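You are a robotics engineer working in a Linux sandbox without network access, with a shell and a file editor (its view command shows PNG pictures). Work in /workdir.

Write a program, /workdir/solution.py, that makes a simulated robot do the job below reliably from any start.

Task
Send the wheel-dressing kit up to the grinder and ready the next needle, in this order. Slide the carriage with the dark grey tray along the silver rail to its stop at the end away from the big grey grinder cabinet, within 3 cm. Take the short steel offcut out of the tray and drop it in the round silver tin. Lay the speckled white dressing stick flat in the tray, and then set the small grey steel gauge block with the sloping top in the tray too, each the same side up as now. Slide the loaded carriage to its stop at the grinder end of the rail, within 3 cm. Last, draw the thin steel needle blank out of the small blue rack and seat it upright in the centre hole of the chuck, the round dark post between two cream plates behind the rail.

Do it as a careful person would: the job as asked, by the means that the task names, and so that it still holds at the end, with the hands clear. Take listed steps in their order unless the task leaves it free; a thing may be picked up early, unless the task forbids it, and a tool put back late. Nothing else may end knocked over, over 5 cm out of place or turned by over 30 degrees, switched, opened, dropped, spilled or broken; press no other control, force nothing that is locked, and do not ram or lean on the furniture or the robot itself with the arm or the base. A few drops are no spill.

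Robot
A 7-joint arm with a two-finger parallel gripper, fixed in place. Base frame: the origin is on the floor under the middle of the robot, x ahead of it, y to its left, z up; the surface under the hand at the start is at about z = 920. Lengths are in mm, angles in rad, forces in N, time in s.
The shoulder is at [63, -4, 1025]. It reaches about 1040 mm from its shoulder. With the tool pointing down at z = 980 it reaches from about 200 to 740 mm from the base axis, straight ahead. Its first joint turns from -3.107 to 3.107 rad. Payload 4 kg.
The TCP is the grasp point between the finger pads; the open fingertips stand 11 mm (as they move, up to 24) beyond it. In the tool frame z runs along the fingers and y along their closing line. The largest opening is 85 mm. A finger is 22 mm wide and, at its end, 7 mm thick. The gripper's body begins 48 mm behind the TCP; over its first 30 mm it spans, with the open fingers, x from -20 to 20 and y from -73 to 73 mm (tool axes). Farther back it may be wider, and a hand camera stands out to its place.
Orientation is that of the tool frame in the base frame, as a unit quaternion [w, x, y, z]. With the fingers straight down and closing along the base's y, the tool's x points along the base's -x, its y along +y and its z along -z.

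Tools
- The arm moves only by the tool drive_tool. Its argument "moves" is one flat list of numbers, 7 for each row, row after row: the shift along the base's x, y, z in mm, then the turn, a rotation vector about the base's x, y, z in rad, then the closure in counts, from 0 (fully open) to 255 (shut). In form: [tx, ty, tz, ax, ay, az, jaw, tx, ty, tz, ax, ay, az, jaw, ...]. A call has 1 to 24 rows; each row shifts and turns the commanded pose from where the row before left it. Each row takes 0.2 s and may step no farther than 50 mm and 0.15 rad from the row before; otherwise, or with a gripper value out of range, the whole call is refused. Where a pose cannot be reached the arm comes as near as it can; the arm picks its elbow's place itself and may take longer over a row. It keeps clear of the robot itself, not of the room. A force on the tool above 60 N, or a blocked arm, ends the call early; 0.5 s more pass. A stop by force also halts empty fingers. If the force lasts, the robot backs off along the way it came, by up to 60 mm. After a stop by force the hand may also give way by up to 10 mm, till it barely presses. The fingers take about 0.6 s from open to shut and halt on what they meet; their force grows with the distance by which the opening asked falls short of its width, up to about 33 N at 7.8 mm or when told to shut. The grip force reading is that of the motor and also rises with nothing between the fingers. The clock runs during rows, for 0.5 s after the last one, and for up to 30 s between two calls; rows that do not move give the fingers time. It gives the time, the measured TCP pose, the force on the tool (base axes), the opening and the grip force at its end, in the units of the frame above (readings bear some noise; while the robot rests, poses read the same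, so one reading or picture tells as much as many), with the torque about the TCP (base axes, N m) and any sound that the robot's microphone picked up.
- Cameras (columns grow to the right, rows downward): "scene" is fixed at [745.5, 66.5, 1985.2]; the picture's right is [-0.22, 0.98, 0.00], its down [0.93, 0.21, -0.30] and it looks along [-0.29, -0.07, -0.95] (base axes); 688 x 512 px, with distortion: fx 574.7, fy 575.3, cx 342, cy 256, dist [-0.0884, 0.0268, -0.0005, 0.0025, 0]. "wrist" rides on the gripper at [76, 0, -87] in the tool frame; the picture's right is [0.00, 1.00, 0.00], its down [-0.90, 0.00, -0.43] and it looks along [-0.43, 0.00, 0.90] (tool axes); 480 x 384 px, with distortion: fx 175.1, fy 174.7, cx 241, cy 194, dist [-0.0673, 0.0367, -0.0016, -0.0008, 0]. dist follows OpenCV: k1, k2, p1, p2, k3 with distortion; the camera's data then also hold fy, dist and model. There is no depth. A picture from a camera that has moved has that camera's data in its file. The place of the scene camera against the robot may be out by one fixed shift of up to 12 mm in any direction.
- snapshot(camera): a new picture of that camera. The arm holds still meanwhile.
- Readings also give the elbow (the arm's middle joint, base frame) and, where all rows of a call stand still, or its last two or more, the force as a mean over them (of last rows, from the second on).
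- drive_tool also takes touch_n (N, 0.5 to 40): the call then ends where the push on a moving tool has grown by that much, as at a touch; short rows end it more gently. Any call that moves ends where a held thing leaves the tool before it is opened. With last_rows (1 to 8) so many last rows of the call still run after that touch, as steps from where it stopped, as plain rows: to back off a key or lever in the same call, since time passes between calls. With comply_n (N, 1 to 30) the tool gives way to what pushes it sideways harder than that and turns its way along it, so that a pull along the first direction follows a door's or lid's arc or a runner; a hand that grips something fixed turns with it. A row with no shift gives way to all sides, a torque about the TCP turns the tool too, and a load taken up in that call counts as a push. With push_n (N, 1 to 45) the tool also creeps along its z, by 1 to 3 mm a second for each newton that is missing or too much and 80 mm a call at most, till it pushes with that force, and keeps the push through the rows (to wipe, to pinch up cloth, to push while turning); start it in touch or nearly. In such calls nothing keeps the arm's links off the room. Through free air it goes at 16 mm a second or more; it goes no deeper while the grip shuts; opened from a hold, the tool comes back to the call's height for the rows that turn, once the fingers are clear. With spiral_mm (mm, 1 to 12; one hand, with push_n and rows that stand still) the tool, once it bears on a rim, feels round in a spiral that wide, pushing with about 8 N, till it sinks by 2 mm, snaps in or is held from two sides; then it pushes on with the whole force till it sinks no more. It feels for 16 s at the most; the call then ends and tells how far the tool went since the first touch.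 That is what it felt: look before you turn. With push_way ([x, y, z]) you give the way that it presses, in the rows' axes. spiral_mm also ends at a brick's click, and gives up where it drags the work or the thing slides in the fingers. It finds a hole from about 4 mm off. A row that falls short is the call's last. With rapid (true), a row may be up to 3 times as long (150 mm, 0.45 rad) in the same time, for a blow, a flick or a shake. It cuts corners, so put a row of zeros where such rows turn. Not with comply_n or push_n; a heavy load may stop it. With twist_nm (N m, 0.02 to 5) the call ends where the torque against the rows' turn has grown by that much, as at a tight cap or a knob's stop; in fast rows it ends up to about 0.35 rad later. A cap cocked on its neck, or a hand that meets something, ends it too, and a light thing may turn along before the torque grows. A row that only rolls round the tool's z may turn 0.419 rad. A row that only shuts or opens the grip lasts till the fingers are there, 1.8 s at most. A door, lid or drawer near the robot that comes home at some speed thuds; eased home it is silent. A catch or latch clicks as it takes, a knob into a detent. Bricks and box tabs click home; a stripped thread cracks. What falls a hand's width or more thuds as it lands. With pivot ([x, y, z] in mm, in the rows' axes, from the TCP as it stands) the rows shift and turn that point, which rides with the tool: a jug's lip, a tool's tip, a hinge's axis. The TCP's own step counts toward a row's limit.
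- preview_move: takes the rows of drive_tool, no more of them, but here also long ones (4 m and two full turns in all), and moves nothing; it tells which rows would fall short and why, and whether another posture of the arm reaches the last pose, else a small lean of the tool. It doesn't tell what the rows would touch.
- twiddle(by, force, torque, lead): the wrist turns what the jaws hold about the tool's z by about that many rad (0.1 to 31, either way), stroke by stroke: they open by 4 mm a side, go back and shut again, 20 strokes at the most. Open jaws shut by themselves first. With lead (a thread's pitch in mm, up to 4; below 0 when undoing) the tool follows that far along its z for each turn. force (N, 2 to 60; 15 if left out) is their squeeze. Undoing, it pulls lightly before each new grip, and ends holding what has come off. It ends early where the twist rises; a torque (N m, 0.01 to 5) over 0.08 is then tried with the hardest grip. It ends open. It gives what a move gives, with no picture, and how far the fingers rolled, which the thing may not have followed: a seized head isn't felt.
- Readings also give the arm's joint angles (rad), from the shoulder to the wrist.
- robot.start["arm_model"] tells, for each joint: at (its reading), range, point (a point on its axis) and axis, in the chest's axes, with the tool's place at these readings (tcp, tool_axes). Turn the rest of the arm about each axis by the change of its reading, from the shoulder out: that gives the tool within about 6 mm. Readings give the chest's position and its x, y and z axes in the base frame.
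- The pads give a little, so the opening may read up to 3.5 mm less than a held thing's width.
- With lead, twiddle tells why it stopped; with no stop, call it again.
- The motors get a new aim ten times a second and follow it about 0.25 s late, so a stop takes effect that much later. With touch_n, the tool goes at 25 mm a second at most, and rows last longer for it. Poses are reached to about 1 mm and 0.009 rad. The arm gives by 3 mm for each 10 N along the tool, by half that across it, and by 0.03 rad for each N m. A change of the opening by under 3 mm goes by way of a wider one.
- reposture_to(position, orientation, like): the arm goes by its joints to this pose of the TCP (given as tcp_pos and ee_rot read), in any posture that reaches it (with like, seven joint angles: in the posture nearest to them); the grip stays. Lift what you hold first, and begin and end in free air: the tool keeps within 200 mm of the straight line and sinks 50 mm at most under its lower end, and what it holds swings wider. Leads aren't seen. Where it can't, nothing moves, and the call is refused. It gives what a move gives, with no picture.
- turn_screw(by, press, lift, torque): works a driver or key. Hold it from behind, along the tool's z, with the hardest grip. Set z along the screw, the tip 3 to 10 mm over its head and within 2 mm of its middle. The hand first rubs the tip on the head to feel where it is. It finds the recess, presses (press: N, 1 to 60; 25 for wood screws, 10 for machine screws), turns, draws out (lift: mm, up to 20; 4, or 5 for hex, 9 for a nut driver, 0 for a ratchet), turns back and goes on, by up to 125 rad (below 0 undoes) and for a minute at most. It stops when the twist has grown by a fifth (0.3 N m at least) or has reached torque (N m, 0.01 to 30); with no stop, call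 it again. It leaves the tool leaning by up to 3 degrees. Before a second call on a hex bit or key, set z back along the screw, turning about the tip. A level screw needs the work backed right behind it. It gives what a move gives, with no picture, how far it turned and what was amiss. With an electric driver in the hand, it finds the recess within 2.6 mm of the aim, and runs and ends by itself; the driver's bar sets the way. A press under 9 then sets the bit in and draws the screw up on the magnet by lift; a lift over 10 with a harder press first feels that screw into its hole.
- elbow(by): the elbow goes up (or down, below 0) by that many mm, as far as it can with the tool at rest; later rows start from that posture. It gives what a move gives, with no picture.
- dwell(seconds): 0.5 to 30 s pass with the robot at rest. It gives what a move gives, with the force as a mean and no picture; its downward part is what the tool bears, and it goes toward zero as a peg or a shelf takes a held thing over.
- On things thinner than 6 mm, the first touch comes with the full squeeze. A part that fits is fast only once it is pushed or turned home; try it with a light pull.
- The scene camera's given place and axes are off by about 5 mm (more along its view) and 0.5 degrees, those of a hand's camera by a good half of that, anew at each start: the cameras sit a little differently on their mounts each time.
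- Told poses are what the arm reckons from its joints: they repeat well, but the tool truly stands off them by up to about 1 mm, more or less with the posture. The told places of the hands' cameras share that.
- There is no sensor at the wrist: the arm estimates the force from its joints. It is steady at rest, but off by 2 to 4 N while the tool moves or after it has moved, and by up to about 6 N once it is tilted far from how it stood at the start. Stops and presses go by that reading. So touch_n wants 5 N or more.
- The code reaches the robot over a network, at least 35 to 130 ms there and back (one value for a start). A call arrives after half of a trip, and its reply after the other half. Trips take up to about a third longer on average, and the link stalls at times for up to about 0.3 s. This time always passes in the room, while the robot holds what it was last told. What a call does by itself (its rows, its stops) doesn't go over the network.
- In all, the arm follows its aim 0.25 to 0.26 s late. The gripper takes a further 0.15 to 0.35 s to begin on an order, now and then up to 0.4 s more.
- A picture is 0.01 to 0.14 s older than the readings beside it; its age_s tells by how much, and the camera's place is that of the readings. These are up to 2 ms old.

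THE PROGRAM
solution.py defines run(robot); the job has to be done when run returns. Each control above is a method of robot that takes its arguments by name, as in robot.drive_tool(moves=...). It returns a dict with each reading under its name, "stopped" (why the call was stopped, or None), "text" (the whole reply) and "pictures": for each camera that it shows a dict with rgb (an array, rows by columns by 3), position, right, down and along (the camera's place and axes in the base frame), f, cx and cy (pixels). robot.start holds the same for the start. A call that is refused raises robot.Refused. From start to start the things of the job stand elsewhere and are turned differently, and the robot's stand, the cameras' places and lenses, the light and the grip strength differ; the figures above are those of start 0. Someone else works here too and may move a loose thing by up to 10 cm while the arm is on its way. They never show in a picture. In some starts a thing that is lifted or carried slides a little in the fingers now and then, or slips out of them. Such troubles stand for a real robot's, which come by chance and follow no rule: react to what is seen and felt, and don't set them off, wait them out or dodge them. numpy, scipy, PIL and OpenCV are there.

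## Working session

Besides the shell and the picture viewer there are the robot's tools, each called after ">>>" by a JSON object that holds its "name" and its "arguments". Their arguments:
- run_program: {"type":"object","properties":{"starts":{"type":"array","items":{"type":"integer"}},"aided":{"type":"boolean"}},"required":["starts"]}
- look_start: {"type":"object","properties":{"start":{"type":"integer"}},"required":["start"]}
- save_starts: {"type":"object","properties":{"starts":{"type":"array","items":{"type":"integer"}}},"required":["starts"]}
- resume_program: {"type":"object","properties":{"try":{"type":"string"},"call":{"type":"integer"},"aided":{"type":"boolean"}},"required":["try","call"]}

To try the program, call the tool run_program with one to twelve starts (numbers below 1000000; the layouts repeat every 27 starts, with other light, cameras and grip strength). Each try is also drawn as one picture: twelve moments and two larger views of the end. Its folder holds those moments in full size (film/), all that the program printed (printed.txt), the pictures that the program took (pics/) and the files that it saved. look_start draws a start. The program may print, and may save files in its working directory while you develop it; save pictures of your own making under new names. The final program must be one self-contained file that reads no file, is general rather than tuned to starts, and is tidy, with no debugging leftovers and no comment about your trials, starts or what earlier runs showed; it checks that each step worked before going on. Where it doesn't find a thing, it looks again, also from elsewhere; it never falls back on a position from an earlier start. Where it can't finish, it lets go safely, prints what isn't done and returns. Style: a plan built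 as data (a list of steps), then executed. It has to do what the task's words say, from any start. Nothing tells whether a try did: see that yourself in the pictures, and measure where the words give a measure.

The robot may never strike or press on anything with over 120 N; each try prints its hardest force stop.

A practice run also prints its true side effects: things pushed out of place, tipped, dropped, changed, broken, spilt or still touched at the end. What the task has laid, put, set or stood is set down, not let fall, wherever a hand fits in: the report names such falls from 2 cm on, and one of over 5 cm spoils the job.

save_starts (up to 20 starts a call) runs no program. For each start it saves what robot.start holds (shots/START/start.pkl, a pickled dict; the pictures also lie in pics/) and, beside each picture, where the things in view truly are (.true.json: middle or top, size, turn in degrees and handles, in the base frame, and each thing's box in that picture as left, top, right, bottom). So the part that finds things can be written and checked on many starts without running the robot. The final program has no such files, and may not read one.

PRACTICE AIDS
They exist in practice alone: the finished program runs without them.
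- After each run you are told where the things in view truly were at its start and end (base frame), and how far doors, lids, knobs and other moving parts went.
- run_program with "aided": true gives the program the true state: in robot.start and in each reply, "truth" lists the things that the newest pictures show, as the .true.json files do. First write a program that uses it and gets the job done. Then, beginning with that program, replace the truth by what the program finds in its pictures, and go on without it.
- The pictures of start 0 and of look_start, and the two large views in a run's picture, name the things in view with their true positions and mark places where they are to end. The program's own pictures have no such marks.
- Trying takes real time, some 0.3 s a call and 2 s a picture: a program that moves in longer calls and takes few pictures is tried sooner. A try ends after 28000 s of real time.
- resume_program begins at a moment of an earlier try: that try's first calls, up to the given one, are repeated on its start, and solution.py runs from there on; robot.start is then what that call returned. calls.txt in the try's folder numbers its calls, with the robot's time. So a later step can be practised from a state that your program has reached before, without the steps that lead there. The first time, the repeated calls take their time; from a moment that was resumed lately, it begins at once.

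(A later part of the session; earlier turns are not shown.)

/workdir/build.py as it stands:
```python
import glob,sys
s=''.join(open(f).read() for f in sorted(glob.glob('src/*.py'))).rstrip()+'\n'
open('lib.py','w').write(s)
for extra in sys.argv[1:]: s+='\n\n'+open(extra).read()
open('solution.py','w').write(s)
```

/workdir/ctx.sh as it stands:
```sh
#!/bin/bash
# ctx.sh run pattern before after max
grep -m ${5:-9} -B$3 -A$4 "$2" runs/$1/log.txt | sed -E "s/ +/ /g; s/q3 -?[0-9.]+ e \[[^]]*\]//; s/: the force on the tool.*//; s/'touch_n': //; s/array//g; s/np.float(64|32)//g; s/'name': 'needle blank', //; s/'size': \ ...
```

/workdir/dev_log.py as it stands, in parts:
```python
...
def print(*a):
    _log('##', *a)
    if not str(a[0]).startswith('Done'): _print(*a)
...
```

>>> {"name": "run_program", "arguments": {"starts": [43,44,45,48,49,50,51], "aided": true}}

```text
start 43: the program ran to its end; ended at 157 s after 77 calls; force stops 0; side effects: none; picture: runs/022_start43/film.png
truly, at the start (base frame, mm): shuttle carriage middle [583.0, -100.0, 978.0], slid to 250.0 (shut 0.0, open 600.0); steel offcut middle [580.0, -120.0, 986.0], turned 0.0 degrees; scrap tin middle [342.0, -146.0, 945.0], turned 21.0 degrees; white dressing stick middle [374.0, 254.0, 932.0], turned -13.0 degrees; shuttle tray top [581.0, -100.0, 984.0], turned -90.0 degrees; angle gauge block middle [312.0, 425.0, 932.0], turned 171.0 degrees; needle blank middle [366.0, 61.0, 986.0], turned -90.0 degrees; index chuck bore top [685.0, 167.0, 1000.0], turned -90.0 degrees; blue needle rack middle [400.0, 63.0, 942.0], turned 0.0 degrees; needle pallet middle [710.0, -21.0, 1176.0], turned -91.0 degrees; needle pallet middle [711.0, -22.0, 1196.0], turned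 -90.0 degrees; needle pallet middle [711.0, -23.0, 1155.0], turned -90.0 degrees; needle pallet middle [710.0, -22.0, 1135.0], turned -90.0 degrees; needle pallet middle [711.0, -21.0, 1114.0], turned -91.0 degrees; needle pallet middle [710.0, -23.0, 1094.0], turned -90.0 degrees; needle pallet middle [711.0, -22.0, 1073.0], turned -90.0 degrees
truly, at the end (base frame, mm): shuttle carriage middle [583.0, 250.0, 978.0], slid to 600.0 (shut 0.0, open 600.0); steel offcut middle [345.0, -146.0, 926.0], turned 90.0 degrees; scrap tin middle [342.0, -146.0, 945.0], turned 21.0 degrees; white dressing stick middle [374.0, 254.0, 932.0], turned -13.0 degrees; shuttle tray top [581.0, 250.0, 984.0], turned -90.0 degrees; angle gauge block middle [312.0, 425.0, 932.0], turned 171.0 degrees; needle blank middle [366.0, 61.0, 986.0], turned -90.0 degrees; index chuck bore top [685.0, 167.0, 1000.0], turned -90.0 degrees; blue needle rack middle [400.0, 63.0, 942.0], turned 0.0 degrees; index chuck middle [685.0, 167.0, 1006.0], turned to 0.0 degrees (shut 0.0, open 240.0); needle pallet middle [710.0, -21.0, 1176.0], turned -91.0 degrees; needle pallet middle [710.0, -22.0, 1135.0], turned -90.0 degrees; needle pallet middle [711.0, -23.0, 1155.0], turned -90.0 degrees; needle pallet middle [711.0, -22.0, 1196.0], turned -90.0 degrees; needle pallet middle [711.0, -21.0, 1114.0], turned -91.0 degrees; needle pallet middle [710.0, -23.0, 1094.0], turned -90.0 degrees
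truly, parts that move: shuttle carriage slides from 0 (shut) to 600 (open) mm: 250 at the start, 250 to 600 on the way, 600 at the end; index chuck turns from 0 (shut) to 240 (open) degrees: 0 at the start, 0 to 0 on the way, 0 at the end; white index wheel turns from 0 (shut) to 240 (open) degrees: 0 at the start, 0 to 0 on the way, 0 at the end; speed switch turns from 0 (shut) to 90 (open) degrees: 0 at the start, 0 to 0 on the way, 0 at the end; mode switch turns from 0 (shut) to 90 (open) degrees: 0 at the start, 0 to 0 on the way, 0 at the end; start button slides from 0 (shut) to 4 (open) mm: -0 at the start, -0 to -0 on the way, -0 at the end; coolant switch turns from 0 (shut) to 90 (open) degrees: 0 at the start, 0 to 0 on the way, 0 at the end; stop button slides from 0 (shut) to 4 (open) mm: -0 at the start, -0 to -0 on the way, -0 at the end
DROP offcut [ 528.9  235.7 1048.1]
drop the offcut in the tin: the offcut slipped out of the fingers

start 44: the program ran to its end; ended at 207 s after 101 calls; force stops 0; side effects: none; picture: runs/022_start44/film.png
truly, at the start (base frame, mm): shuttle carriage middle [583.0, -100.0, 978.0], slid to 250.0 (shut 0.0, open 600.0); steel offcut middle [580.0, -120.0, 986.0], turned 0.0 degrees; scrap tin middle [478.0, -133.0, 945.0], turned 24.0 degrees; white dressing stick middle [446.0, 448.0, 932.0], turned -77.0 degrees; shuttle tray top [581.0, -100.0, 984.0], turned -90.0 degrees; angle gauge block middle [459.0, 591.0, 932.0], turned 3.0 degrees; needle blank middle [406.0, 98.0, 986.0], turned -90.0 degrees; index chuck bore top [685.0, 167.0, 1000.0], turned -90.0 degrees; blue needle rack middle [440.0, 100.0, 942.0], turned 0.0 degrees; index chuck middle [685.0, 167.0, 1006.0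], turned to 0.0 degrees (shut 0.0, open 240.0); white index wheel middle [654.0, 368.0, 975.0], turned to 0.0 degrees (shut 0.0, open 240.0); needle pallet middle [710.0, -21.0, 1176.0], turned -91.0 degrees; needle pallet middle [711.0, -22.0, 1196.0], turned -90.0 degrees; needle pallet middle [711.0, -23.0, 1155.0], turned -90.0 degrees; needle pallet middle [710.0, -22.0, 1135.0], turned -90.0 degrees; needle pallet middle [711.0, -21.0, 1114.0], turned -91.0 degrees
truly, at the end (base frame, mm): shuttle carriage middle [583.0, 250.0, 978.0], slid to 600.0 (shut 0.0, open 600.0); steel offcut middle [481.0, -132.0, 927.0], turned -90.0 degrees; scrap tin middle [478.0, -133.0, 945.0], turned 24.0 degrees; white dressing stick middle [446.0, 448.0, 932.0], turned -77.0 degrees; shuttle tray top [581.0, 250.0, 984.0], turned -90.0 degrees; angle gauge block middle [459.0, 591.0, 932.0], turned 3.0 degrees; needle blank middle [406.0, 97.0, 986.0], turned -99.0 degrees; index chuck bore top [685.0, 167.0, 1000.0], turned -90.0 degrees; blue needle rack middle [442.0, 92.0, 942.0], turned -9.0 degrees; index chuck middle [685.0, 167.0, 1006.0], turned to 0.0 degrees (shut 0.0, open 240.0); needle pallet middle [710.0, -21.0, 1176.0], turned -91.0 degrees; needle pallet middle [710.0, -22.0, 1135.0], turned -90.0 degrees; needle pallet middle [711.0, -23.0, 1155.0], turned -90.0 degrees; needle pallet middle [711.0, -22.0, 1196.0], turned -90.0 degrees; needle pallet middle [711.0, -21.0, 1114.0], turned -91.0 degrees; white index wheel middle [654.0, 368.0, 975.0], turned to 0.0 degrees (shut 0.0, open 240.0)
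truly, parts that move: shuttle carriage slides from 0 (shut) to 600 (open) mm: 250 at the start, 250 to 600 on the way, 600 at the end; index chuck turns from 0 (shut) to 240 (open) degrees: 0 at the start, 0 to 0 on the way, 0 at the end; white index wheel turns from 0 (shut) to 240 (open) degrees: 0 at the start, 0 to 0 on the way, 0 at the end; speed switch turns from 0 (shut) to 90 (open) degrees: 0 at the start, 0 to 0 on the way, 0 at the end
DROP offcut [ 482.6   43.7 1066.3]
drop the offcut in the tin: the offcut slipped out of the fingers
drop the offcut in the tin: the hand does not fit around the offcut

start 45: the program ran to its end; ended at 228 s after 108 calls; force stops 0; side effects: none; picture: runs/022_start45/film.png
truly, at the start (base frame, mm): shuttle carriage middle [583.0, -100.0, 978.0], slid to 250.0 (shut 0.0, open 600.0); steel offcut middle [580.0, -120.0, 986.0], turned 0.0 degrees; scrap tin middle [398.0, -315.0, 945.0], turned 50.0 degrees; white dressing stick middle [374.0, 405.0, 932.0], turned 62.0 degrees; shuttle tray top [581.0, -100.0, 984.0], turned -90.0 degrees; angle gauge block middle [467.0, 328.0, 932.0], turned -109.0 degrees; needle blank middle [366.0, 21.0, 986.0], turned -90.0 degrees; index chuck bore top [685.0, 167.0, 1000.0], turned -90.0 degrees; blue needle rack middle [400.0, 23.0, 942.0], turned 0.0 degrees; white index wheel middle [654.0, 368.0, 975.0], turned to 0.0 degrees (shut 0.0, open 240.0); index chuck middle [685.0, 167.0, 1006.0], turned to 0.0 degrees (shut 0.0, open 240.0); banded card pack middle [402.0, 645.0, 957.0], turned -90.0 degrees
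truly, at the end (base frame, mm): shuttle carriage middle [583.0, 250.0, 978.0], slid to 600.0 (shut 0.0, open 600.0); steel offcut middle [400.0, -316.0, 927.0], turned 89.0 degrees; scrap tin middle [398.0, -315.0, 945.0], turned 50.0 degrees; white dressing stick middle [374.0, 405.0, 932.0], turned 62.0 degrees; shuttle tray top [581.0, 250.0, 984.0], turned -90.0 degrees; angle gauge block middle [467.0, 328.0, 932.0], turned -109.0 degrees; needle blank middle [366.0, 21.0, 986.0], turned -90.0 degrees; index chuck bore top [685.0, 167.0, 1000.0], turned -90.0 degrees; blue needle rack middle [400.0, 23.0, 942.0], turned 0.0 degrees; index chuck middle [685.0, 167.0, 1006.0], turned to 0.0 degrees (shut 0.0, open 240.0); needle pallet middle [710.0, -21.0, 1176.0], turned -91.0 degrees; needle pallet middle [710.0, -22.0, 1135.0], turned -90.0 degrees; needle pallet middle [711.0, -23.0, 1155.0], turned -90.0 degrees; needle pallet middle [711.0, -22.0, 1196.0], turned -90.0 degrees; needle pallet middle [711.0, -21.0, 1114.0], turned -91.0 degrees; needle pallet middle [710.0, -23.0, 1094.0], turned -90.0 degrees
truly, parts that move: shuttle carriage slides from 0 (shut) to 600 (open) mm: 250 at the start, 250 to 600 on the way, 600 at the end; white index wheel turns from 0 (shut) to 240 (open) degrees: 0 at the start, 0 to 0 on the way, 0 at the end; index chuck turns from 0 (shut) to 240 (open) degrees: 0 at the start, 0 to 0 on the way, 0 at the end; speed switch turns from 0 (shut) to 90 (open) degrees: 0 at the start, 0 to 0 on the way, 0 at the end; mode switch turns from 0 (shut) to 90 (open) degrees: 0 at the start, 0 to 0 on the way, 0 at the end; start button slides from 0 (shut) to 4 (open) mm: -0 at the start, -0 to -0 on the way, -0 at the end;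 coolant switch turns from 0 (shut) to 90 (open) degrees: 0 at the start, 0 to 0 on the way, 0 at the end; lamp switch turns from 0 (shut) to 90 (open) degrees: 90 at the start, 90 to 90 on the way, 90 at the end
drop the offcut in the tin: the offcut slipped out of the fingers
drop the offcut in the tin: the offcut slipped out of the fingers

start 48: the program ran to its end; ended at 188 s after 86 calls; force stops 0; side effects: none; picture: runs/022_start48/film.png
truly, at the start (base frame, mm): shuttle carriage middle [633.0, -150.0, 978.0], slid to 250.0 (shut 0.0, open 600.0); steel offcut middle [630.0, -170.0, 986.0], turned 0.0 degrees; scrap tin middle [519.0, -350.0, 945.0], turned -78.0 degrees; white dressing stick middle [334.0, 312.0, 932.0], turned -92.0 degrees; shuttle tray top [631.0, -150.0, 984.0], turned -90.0 degrees; angle gauge block middle [527.0, 413.0, 932.0], turned 7.0 degrees; needle blank middle [416.0, 18.0, 986.0], turned -90.0 degrees; index chuck bore top [735.0, 117.0, 1000.0], turned -90.0 degrees; blue needle rack middle [450.0, 20.0, 942.0], turned 0.0 degrees; needle pallet middle [761.0, -72.0, 1196.0], turned -90.0 degrees; needle pallet middle [760.0, -71.0, 1176.0], turned -91.0 degrees; needle pallet middle [760.0, -72.0, 1135.0], turned -90.0 degrees; needle pallet middle [761.0, -71.0, 1114.0], turned -91.0 degrees; needle pallet middle [760.0, -73.0, 1094.0], turned -90.0 degrees; needle pallet middle [761.0, -72.0, 1073.0], turned -90.0 degrees; needle pallet middle [760.0, -71.0, 1053.0], turned -91.0 degrees
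truly, at the end (base frame, mm): shuttle carriage middle [633.0, 200.0, 978.0], slid to 600.0 (shut 0.0, open 600.0); steel offcut middle [523.0, -349.0, 927.0], turned 90.0 degrees; scrap tin middle [519.0, -350.0, 945.0], turned -78.0 degrees; white dressing stick middle [334.0, 312.0, 932.0], turned -92.0 degrees; shuttle tray top [631.0, 200.0, 984.0], turned -90.0 degrees; angle gauge block middle [527.0, 413.0, 932.0], turned 7.0 degrees; needle blank middle [416.0, 18.0, 986.0], turned -90.0 degrees; index chuck bore top [735.0, 117.0, 1000.0], turned -90.0 degrees; blue needle rack middle [450.0, 20.0, 942.0], turned 0.0 degrees; index chuck middle [735.0, 117.0, 1006.0], turned to 0.0 degrees (shut 0.0, open 240.0); needle pallet middle [760.0, -71.0, 1176.0], turned -91.0 degrees; needle pallet middle [760.0, -72.0, 1135.0], turned -90.0 degrees; needle pallet middle [761.0, -72.0, 1196.0], turned -90.0 degrees; needle pallet middle [761.0, -71.0, 1114.0], turned -91.0 degrees; needle pallet middle [760.0, -73.0, 1094.0], turned -90.0 degrees; white index wheel middle [704.0, 318.0, 975.0], turned to 0.0 degrees (shut 0.0, open 240.0)
truly, parts that move: shuttle carriage slides from 0 (shut) to 600 (open) mm: 250 at the start, 250 to 600 on the way, 600 at the end; index chuck turns from 0 (shut) to 240 (open) degrees: 0 at the start, 0 to 0 on the way, 0 at the end; speed switch turns from 0 (shut) to 90 (open) degrees: 0 at the start, 0 to 0 on the way, 0 at the end; white index wheel turns from 0 (shut) to 240 (open) degrees: 0 at the start, 0 to 0 on the way, 0 at the end; mode switch turns from 0 (shut) to 90 (open) degrees: 0 at the start, 0 to 0 on the way, 0 at the end; start button slides from 0 (shut) to 4 (open) mm: -0 at the start, -0 to -0 on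 the way, -0 at the end; stop button slides from 0 (shut) to 4 (open) mm: -0 at the start, -0 to -0 on the way, -0 at the end; coolant switch turns from 0 (shut) to 90 (open) degrees: 0 at the start, 0 to 0 on the way, 0 at the end
DROP offcut [ 536.5 -114.3  971.8]
drop the offcut in the tin: the offcut slipped out of the fingers

start 49: the program ran to its end; ended at 194 s after 83 calls; force stops 0; side effects: none; picture: runs/022_start49/film.png
truly, at the start (base frame, mm): shuttle carriage middle [583.0, -100.0, 978.0], slid to 250.0 (shut 0.0, open 600.0); steel offcut middle [580.0, -120.0, 986.0], turned 0.0 degrees; scrap tin middle [420.0, -308.0, 945.0], turned -153.0 degrees; white dressing stick middle [400.0, 75.0, 932.0], turned 177.0 degrees; shuttle tray top [581.0, -100.0, 984.0], turned -90.0 degrees; angle gauge block middle [325.0, 139.0, 932.0], turned -32.0 degrees; needle blank middle [366.0, 18.0, 986.0], turned -90.0 degrees; index chuck bore top [685.0, 167.0, 1000.0], turned -90.0 degrees; start button middle [163.0, -378.0, 1220.0], slid to -0.0 (shut 0.0, open 4.0); speed switch middle [165.0, -373.0, 1100.0], turned to 0.0 degrees (shut 0.0, open 90.0); stop button middle [88.0, -350.0, 1220.0], slid to -0.0 (shut 0.0, open 4.0); coolant switch middle [66.0, -336.0, 1100.0], turned to 0.0 degrees (shut 0.0, open 90.0); mode switch middle [165.0, -373.0, 1000.0], turned to 0.0 degrees (shut 0.0, open 90.0); blue needle rack middle [400.0, 20.0, 942.0], turned 0.0 degrees
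truly, at the end (base frame, mm): shuttle carriage middle [583.0, 250.0, 978.0], slid to 600.0 (shut 0.0, open 600.0); steel offcut middle [422.0, -307.0, 927.0], turned -90.0 degrees; scrap tin middle [420.0, -308.0, 945.0], turned -153.0 degrees; white dressing stick middle [400.0, 75.0, 932.0], turned 177.0 degrees; shuttle tray top [581.0, 250.0, 984.0], turned -90.0 degrees; angle gauge block middle [325.0, 139.0, 932.0], turned -32.0 degrees; needle blank middle [366.0, 18.0, 986.0], turned -90.0 degrees; index chuck bore top [685.0, 167.0, 1000.0], turned -90.0 degrees; blue needle rack middle [400.0, 20.0, 942.0], turned 0.0 degrees; index chuck middle [685.0, 167.0, 1006.0], turned to 0.0 degrees (shut 0.0, open 240.0); needle pallet middle [710.0, -21.0, 1176.0], turned -90.0 degrees; needle pallet middle [711.0, -22.0, 1196.0], turned -90.0 degrees; needle pallet middle [711.0, -21.0, 1114.0], turned -91.0 degrees; white index wheel middle [654.0, 368.0, 975.0], turned to 0.0 degrees (shut 0.0, open 240.0); needle pallet middle [710.0, -21.0, 930.0], turned -90.0 degrees
truly, parts that move: shuttle carriage slides from 0 (shut) to 600 (open) mm: 250 at the start, 250 to 600 on the way, 600 at the end; start button slides from 0 (shut) to 4 (open) mm: -0 at the start, -0 to -0 on the way, -0 at the end; speed switch turns from 0 (shut) to 90 (open) degrees: 0 at the start, 0 to 0 on the way, 0 at the end; stop button slides from 0 (shut) to 4 (open) mm: -0 at the start, -0 to -0 on the way, -0 at the end; coolant switch turns from 0 (shut) to 90 (open) degrees: 0 at the start, 0 to 0 on the way, 0 at the end; mode switch turns from 0 (shut) to 90 (open) degrees: 0 at the start, 0 to 0 on the way, 0 at the end; index chuck turns from 0 (shut) to 240 (open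) degrees: 0 at the start, 0 to 0 on the way, 0 at the end; white index wheel turns from 0 (shut) to 240 (open) degrees: 0 at the start, 0 to 0 on the way, 0 at the end
DROP offcut [ 488.5 -112.6  972.5]
drop the offcut in the tin: the offcut slipped out of the fingers

start 50: the program ran to its end; ended at 192 s after 91 calls; force stops 0; side effects: none; picture: runs/022_start50/film.png
truly, at the start (base frame, mm): shuttle carriage middle [633.0, -100.0, 978.0], slid to 250.0 (shut 0.0, open 600.0); steel offcut middle [630.0, -120.0, 986.0], turned 0.0 degrees; scrap tin middle [538.0, 16.0, 945.0], turned -83.0 degrees; white dressing stick middle [404.0, 300.0, 932.0], turned 65.0 degrees; shuttle tray top [631.0, -100.0, 984.0], turned -90.0 degrees; angle gauge block middle [392.0, 428.0, 932.0], turned 95.0 degrees; needle blank middle [416.0, 136.0, 986.0], turned -90.0 degrees; index chuck bore top [735.0, 167.0, 1000.0], turned -90.0 degrees; speed switch middle [215.0, -373.0, 1100.0], turned to 0.0 degrees (shut 0.0, open 90.0); mode switch middle [215.0, -373.0, 1000.0], turned to 0.0 degrees (shut 0.0, open 90.0); sponge middle [722.0, -262.0, 936.0]; needle pallet middle [760.0, -21.0, 1176.0], turned -91.0 degrees; needle pallet middle [761.0, -22.0, 1196.0], turned -90.0 degrees; needle pallet middle [761.0, -23.0, 1155.0], turned -90.0 degrees; needle pallet middle [760.0, -22.0, 1135.0], turned -90.0 degrees; needle pallet middle [761.0, -21.0, 1114.0], turned -91.0 degrees
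truly, at the end (base frame, mm): shuttle carriage middle [633.0, 250.0, 978.0], slid to 600.0 (shut 0.0, open 600.0); steel offcut middle [540.0, 15.0, 927.0], turned 90.0 degrees; scrap tin middle [538.0, 16.0, 945.0], turned -83.0 degrees; white dressing stick middle [404.0, 300.0, 932.0], turned 65.0 degrees; shuttle tray top [631.0, 250.0, 984.0], turned -90.0 degrees; angle gauge block middle [392.0, 428.0, 932.0], turned 95.0 degrees; needle blank middle [416.0, 136.0, 986.0], turned -90.0 degrees; index chuck bore top [735.0, 167.0, 1000.0], turned -90.0 degrees; blue needle rack middle [450.0, 138.0, 942.0], turned 0.0 degrees; index chuck middle [735.0, 167.0, 1006.0], turned to 0.0 degrees (shut 0.0, open 240.0); needle pallet middle [760.0, -21.0, 1176.0], turned -91.0 degrees; needle pallet middle [760.0, -22.0, 1135.0], turned -90.0 degrees; needle pallet middle [761.0, -23.0, 1155.0], turned -90.0 degrees; needle pallet middle [761.0, -22.0, 1196.0], turned -90.0 degrees; needle pallet middle [761.0, -21.0, 1114.0], turned -91.0 degrees; white index wheel middle [704.0, 368.0, 975.0], turned to 0.0 degrees (shut 0.0, open 240.0)
truly, parts that move: shuttle carriage slides from 0 (shut) to 600 (open) mm: 250 at the start, 250 to 600 on the way, 600 at the end; speed switch turns from 0 (shut) to 90 (open) degrees: 0 at the start, 0 to 0 on the way, 0 at the end; mode switch turns from 0 (shut) to 90 (open) degrees: 0 at the start, 0 to 0 on the way, 0 at the end; index chuck turns from 0 (shut) to 240 (open) degrees: 0 at the start, 0 to 0 on the way, 0 at the end; white index wheel turns from 0 (shut) to 240 (open) degrees: 0 at the start, 0 to 0 on the way, 0 at the end
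DROP offcut [538.8 125.2 969.8]
drop the offcut in the tin: the offcut slipped out of the fingers

start 51: the program ran to its end; ended at 191 s after 85 calls; force stops 0; side effects: none; picture: runs/022_start51/film.png
truly, at the start (base frame, mm): shuttle carriage middle [583.0, -150.0, 978.0], slid to 250.0 (shut 0.0, open 600.0); steel offcut middle [580.0, -170.0, 986.0], turned 0.0 degrees; scrap tin middle [452.0, -229.0, 945.0], turned -150.0 degrees; white dressing stick middle [353.0, 103.0, 932.0], turned 38.0 degrees; shuttle tray top [581.0, -150.0, 984.0], turned -90.0 degrees; angle gauge block middle [440.0, 411.0, 932.0], turned -108.0 degrees; needle blank middle [366.0, 8.0, 986.0], turned -90.0 degrees; index chuck bore top [685.0, 117.0, 1000.0], turned -90.0 degrees; speed switch middle [165.0, -423.0, 1100.0], turned to 0.0 degrees (shut 0.0, open 90.0); coolant switch middle [66.0, -386.0, 1100.0], turned to 0.0 degrees (shut 0.0, open 90.0); mode switch middle [165.0, -423.0, 1000.0], turned to 0.0 degrees (shut 0.0, open 90.0); blue needle rack middle [400.0, 10.0, 942.0], turned 0.0 degrees
truly, at the end (base frame, mm): shuttle carriage middle [583.0, 200.0, 978.0], slid to 600.0 (shut 0.0, open 600.0); steel offcut middle [452.0, -228.0, 927.0], turned 90.0 degrees; scrap tin middle [452.0, -229.0, 945.0], turned -150.0 degrees; white dressing stick middle [353.0, 103.0, 932.0], turned 38.0 degrees; shuttle tray top [581.0, 200.0, 984.0], turned -90.0 degrees; angle gauge block middle [440.0, 411.0, 932.0], turned -108.0 degrees; needle blank middle [366.0, 8.0, 986.0], turned -90.0 degrees; index chuck bore top [685.0, 117.0, 1000.0], turned -90.0 degrees; blue needle rack middle [400.0, 10.0, 942.0], turned 0.0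 degrees; index chuck middle [685.0, 117.0, 1006.0], turned to 0.0 degrees (shut 0.0, open 240.0); needle pallet middle [710.0, -71.0, 1176.0], turned -90.0 degrees; needle pallet middle [710.0, -72.0, 1135.0], turned -90.0 degrees; needle pallet middle [711.0, -73.0, 1155.0], turned -89.0 degrees; needle pallet middle [711.0, -72.0, 1196.0], turned -90.0 degrees; needle pallet middle [711.0, -71.0, 1114.0], turned -91.0 degrees; needle pallet middle [710.0, -73.0, 1094.0], turned -90.0 degrees
truly, parts that move: shuttle carriage slides from 0 (shut) to 600 (open) mm: 250 at the start, 250 to 600 on the way, 600 at the end; speed switch turns from 0 (shut) to 90 (open) degrees: 0 at the start, 0 to 0 on the way, 0 at the end; coolant switch turns from 0 (shut) to 90 (open) degrees: 0 at the start, 0 to 0 on the way, 0 at the end; mode switch turns from 0 (shut) to 90 (open) degrees: 0 at the start, 0 to 0 on the way, 0 at the end; index chuck turns from 0 (shut) to 240 (open) degrees: 0 at the start, 0 to 0 on the way, 0 at the end; white index wheel turns from 0 (shut) to 240 (open) degrees: 0 at the start, 0 to 0 on the way, 0 at the end; start button slides from 0 (shut) to 4 (open) mm: -0 at the start, -0 to -0 on the way, -0 at the end
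DROP offcut [487.3 -54.6 973.4]
drop the offcut in the tin: the offcut slipped out of the fingers
```

```bash
cd /workdir && ./ctx.sh 022_start45 "slipped" 6 0 2 | grep -v "saw [rtdgc]" | cut -c1-200; echo; grep -v "saw [tdgc]" runs/022_start44/log.txt | sed -n '/DROP/,$p' | grep -E "##|saw|grasp|stopped" | cut -c1-170 | head -50
```

```text
34 drive 18 [ 0. 0. -17.5] 185 {6} [580.4, 235.2, 1010.0] F [-1.2, 0.2, 1.4] w 22.7  stopped in row 15
35 drive 6 [ 0. 0. -6.] 185 {6} [580.4, 235.2, 1010.0] F [-1.0, -0.8, 1.7] w 22.7  stopped in row 6
36 drive 1 [0. 0. 0.7] 185 [580.4, 235.1, 1010.1] F [-0.6, -0.6, 1.3] w 22.7  
37 drive 4 [0. 0. 0.] 255 [580.4, 235.1, 1010.5] F [-0.4, -0.4, 0.5] w 4.7  
38 drive 2 [ 0. 0. 20.] 255 [580.4, 235.2, 1030.8] F [-1.0, -0.6, -0.6] w 4.7  
39 drive 14 [-86.4 -0. 6.5] 255 [516.7, 234.4, 1044.1] F [-2.4, 0.5, -0.6] w 0.0  stopped in row 12: the held thing left the tool; the command
## drop the offcut in the tin: the offcut slipped out of the fingers
--
61 drive 6 [ 0. 0. -6.] 208 {6} [559.5, 255.9, 1008.2] F [-0.4, -0.3, 1.1] w 15.8  stopped in row 6
62 drive 1 [0. 0. 0.6] 208 [559.5, 255.9, 1008.2] F [-0.8, -0.4, 0.7] w 15.8  
63 drive 4 [0. 0. 0.] 255 [559.5, 256.0, 1008.5] F [-0.5, -0.5, 1.4] w 4.7  
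64 drive 2 [ 0. 0. 20.] 255 [559.9, 256.2, 1028.9] F [-0.9, -0.3, -1.0] w 4.7  
65 drive 24 [ -72.5 -219.8 -59.9] 255 [486.4, 35.9, 968.6] F [0.0, 1.8, 0.8] w 4.7  
66 drive 24 [ -88.6 -351.6 59.8] 255 [486.3, -65.1, 965.6] F [1.0, 0.7, -0.1] w 0.0  stopped in row 6: the held thing left the tool; the commande
## drop the offcut in the tin: the offcut slipped out of the fingers

## DROP offcut [ 482.6   43.7 1066.3]
## drop the offcut in the tin: the offcut slipped out of the fingers
    saw rack [439.5  98.8 920. ] 180 0.81 err [-0.5 -1.2]
    saw offcut NOTHING
    saw offcut NOTHING
    saw offcut NOTHING
    saw offcut NOTHING
    saw rack [439.8 100.  920. ] 180 0.78 err [-0.2  0. ]
    saw offcut [530.7 159.1 984. ] 90 0.4 err [21.7 49.1]
    saw rack [442.3  99.1 920. ] 2 0.74 err [ 2.3 -0.9]
    saw offcut [510.7 108.1 920. ] 162 0.6 err [ 1.7 -1.9]
## drop the offcut in the tin: the hand does not fit around the offcut
    saw offcut NOTHING
    saw offcut NOTHING
    saw offcut NOTHING
    saw offcut [ 490.7 -106.2  924.5] 158 0.38 err [ -18.3 -216.2]
    saw rack [440.7  99.4 920. ] 1 0.8 err [ 0.7 -0.6]
    saw offcut [510.3 110.9 920. ] 167 0.64 err [1.3 0.9]
    grasp [506.28 108.87 947.66] z [-0.13 -0.07 -0.99] y [ 0.46 -0.89  0.  ] 41.53034437018775 [-3.44 -2.89 27.66] gap 1.0
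    saw offcut NOTHING
    saw rack [440.4 100.5 920. ] 179 0.82 err [0.4 0.5]
    saw offcut [510.7 110.8 920. ] 167 0.6 err [1.7 0.8]
    grasp [506.7  108.74 947.66] z [-0.13 -0.07 -0.99] y [ 0.46 -0.89  0.  ] 41.53034437018775 [-3.44 -2.89 27.66] gap 1.2
    saw offcut NOTHING
89 drive 16 [  0.    0.  -15.8] 131 {'touch_n': 6} t 184.6 p [506.2, 108.3, 943.7] F [-0.1, 0.1, 1.3] w 41.9 q3 0.215 e [ 267   78 1383] stopped in row 13: the force on t
90 drive 6 [ 0.  0. -6.] 131 {'touch_n': 6} t 186.1 p [506.2, 108.3, 943.7] F [-1.4, -0.6, 0.2] w 41.9 q3 0.215 e [ 267   78 1383] stopped in row 4: the force on the tool
    saw offcut [ 481.  -132.2  924.5] 2 0.7 err [-0.  -0.2]
## Done: drop the offcut in the tin
## Done: take the hand away
```

```bash
cd /workdir && python3 build.py dev_log.py && cat > res.py <<'E'
import glob,sys,re,os
for d in sorted(glob.glob('runs/%s_start*'%sys.argv[1])):
    print(d, [f for f in os.listdir(d) if not f.endswith('.pkl')][:12]); break
E
python3 res.py 022; cat runs/022_start44/printed.txt | head; tail -3 runs/022_start44/calls.txt | cut -c1-200
```

```text
runs/022_start43 ['log.txt', 'film', 'calls.txt', 'solution.py', 'printed.txt', 'pics', 'film.png']
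DROP offcut [ 482.6   43.7 1066.3]
drop the offcut in the tin: the offcut slipped out of the fingers
drop the offcut in the tin: the hand does not fit around the offcut
99 203.3 s drive_tool
100 203.4 s snapshot
101 206.6 s drive_tool
```

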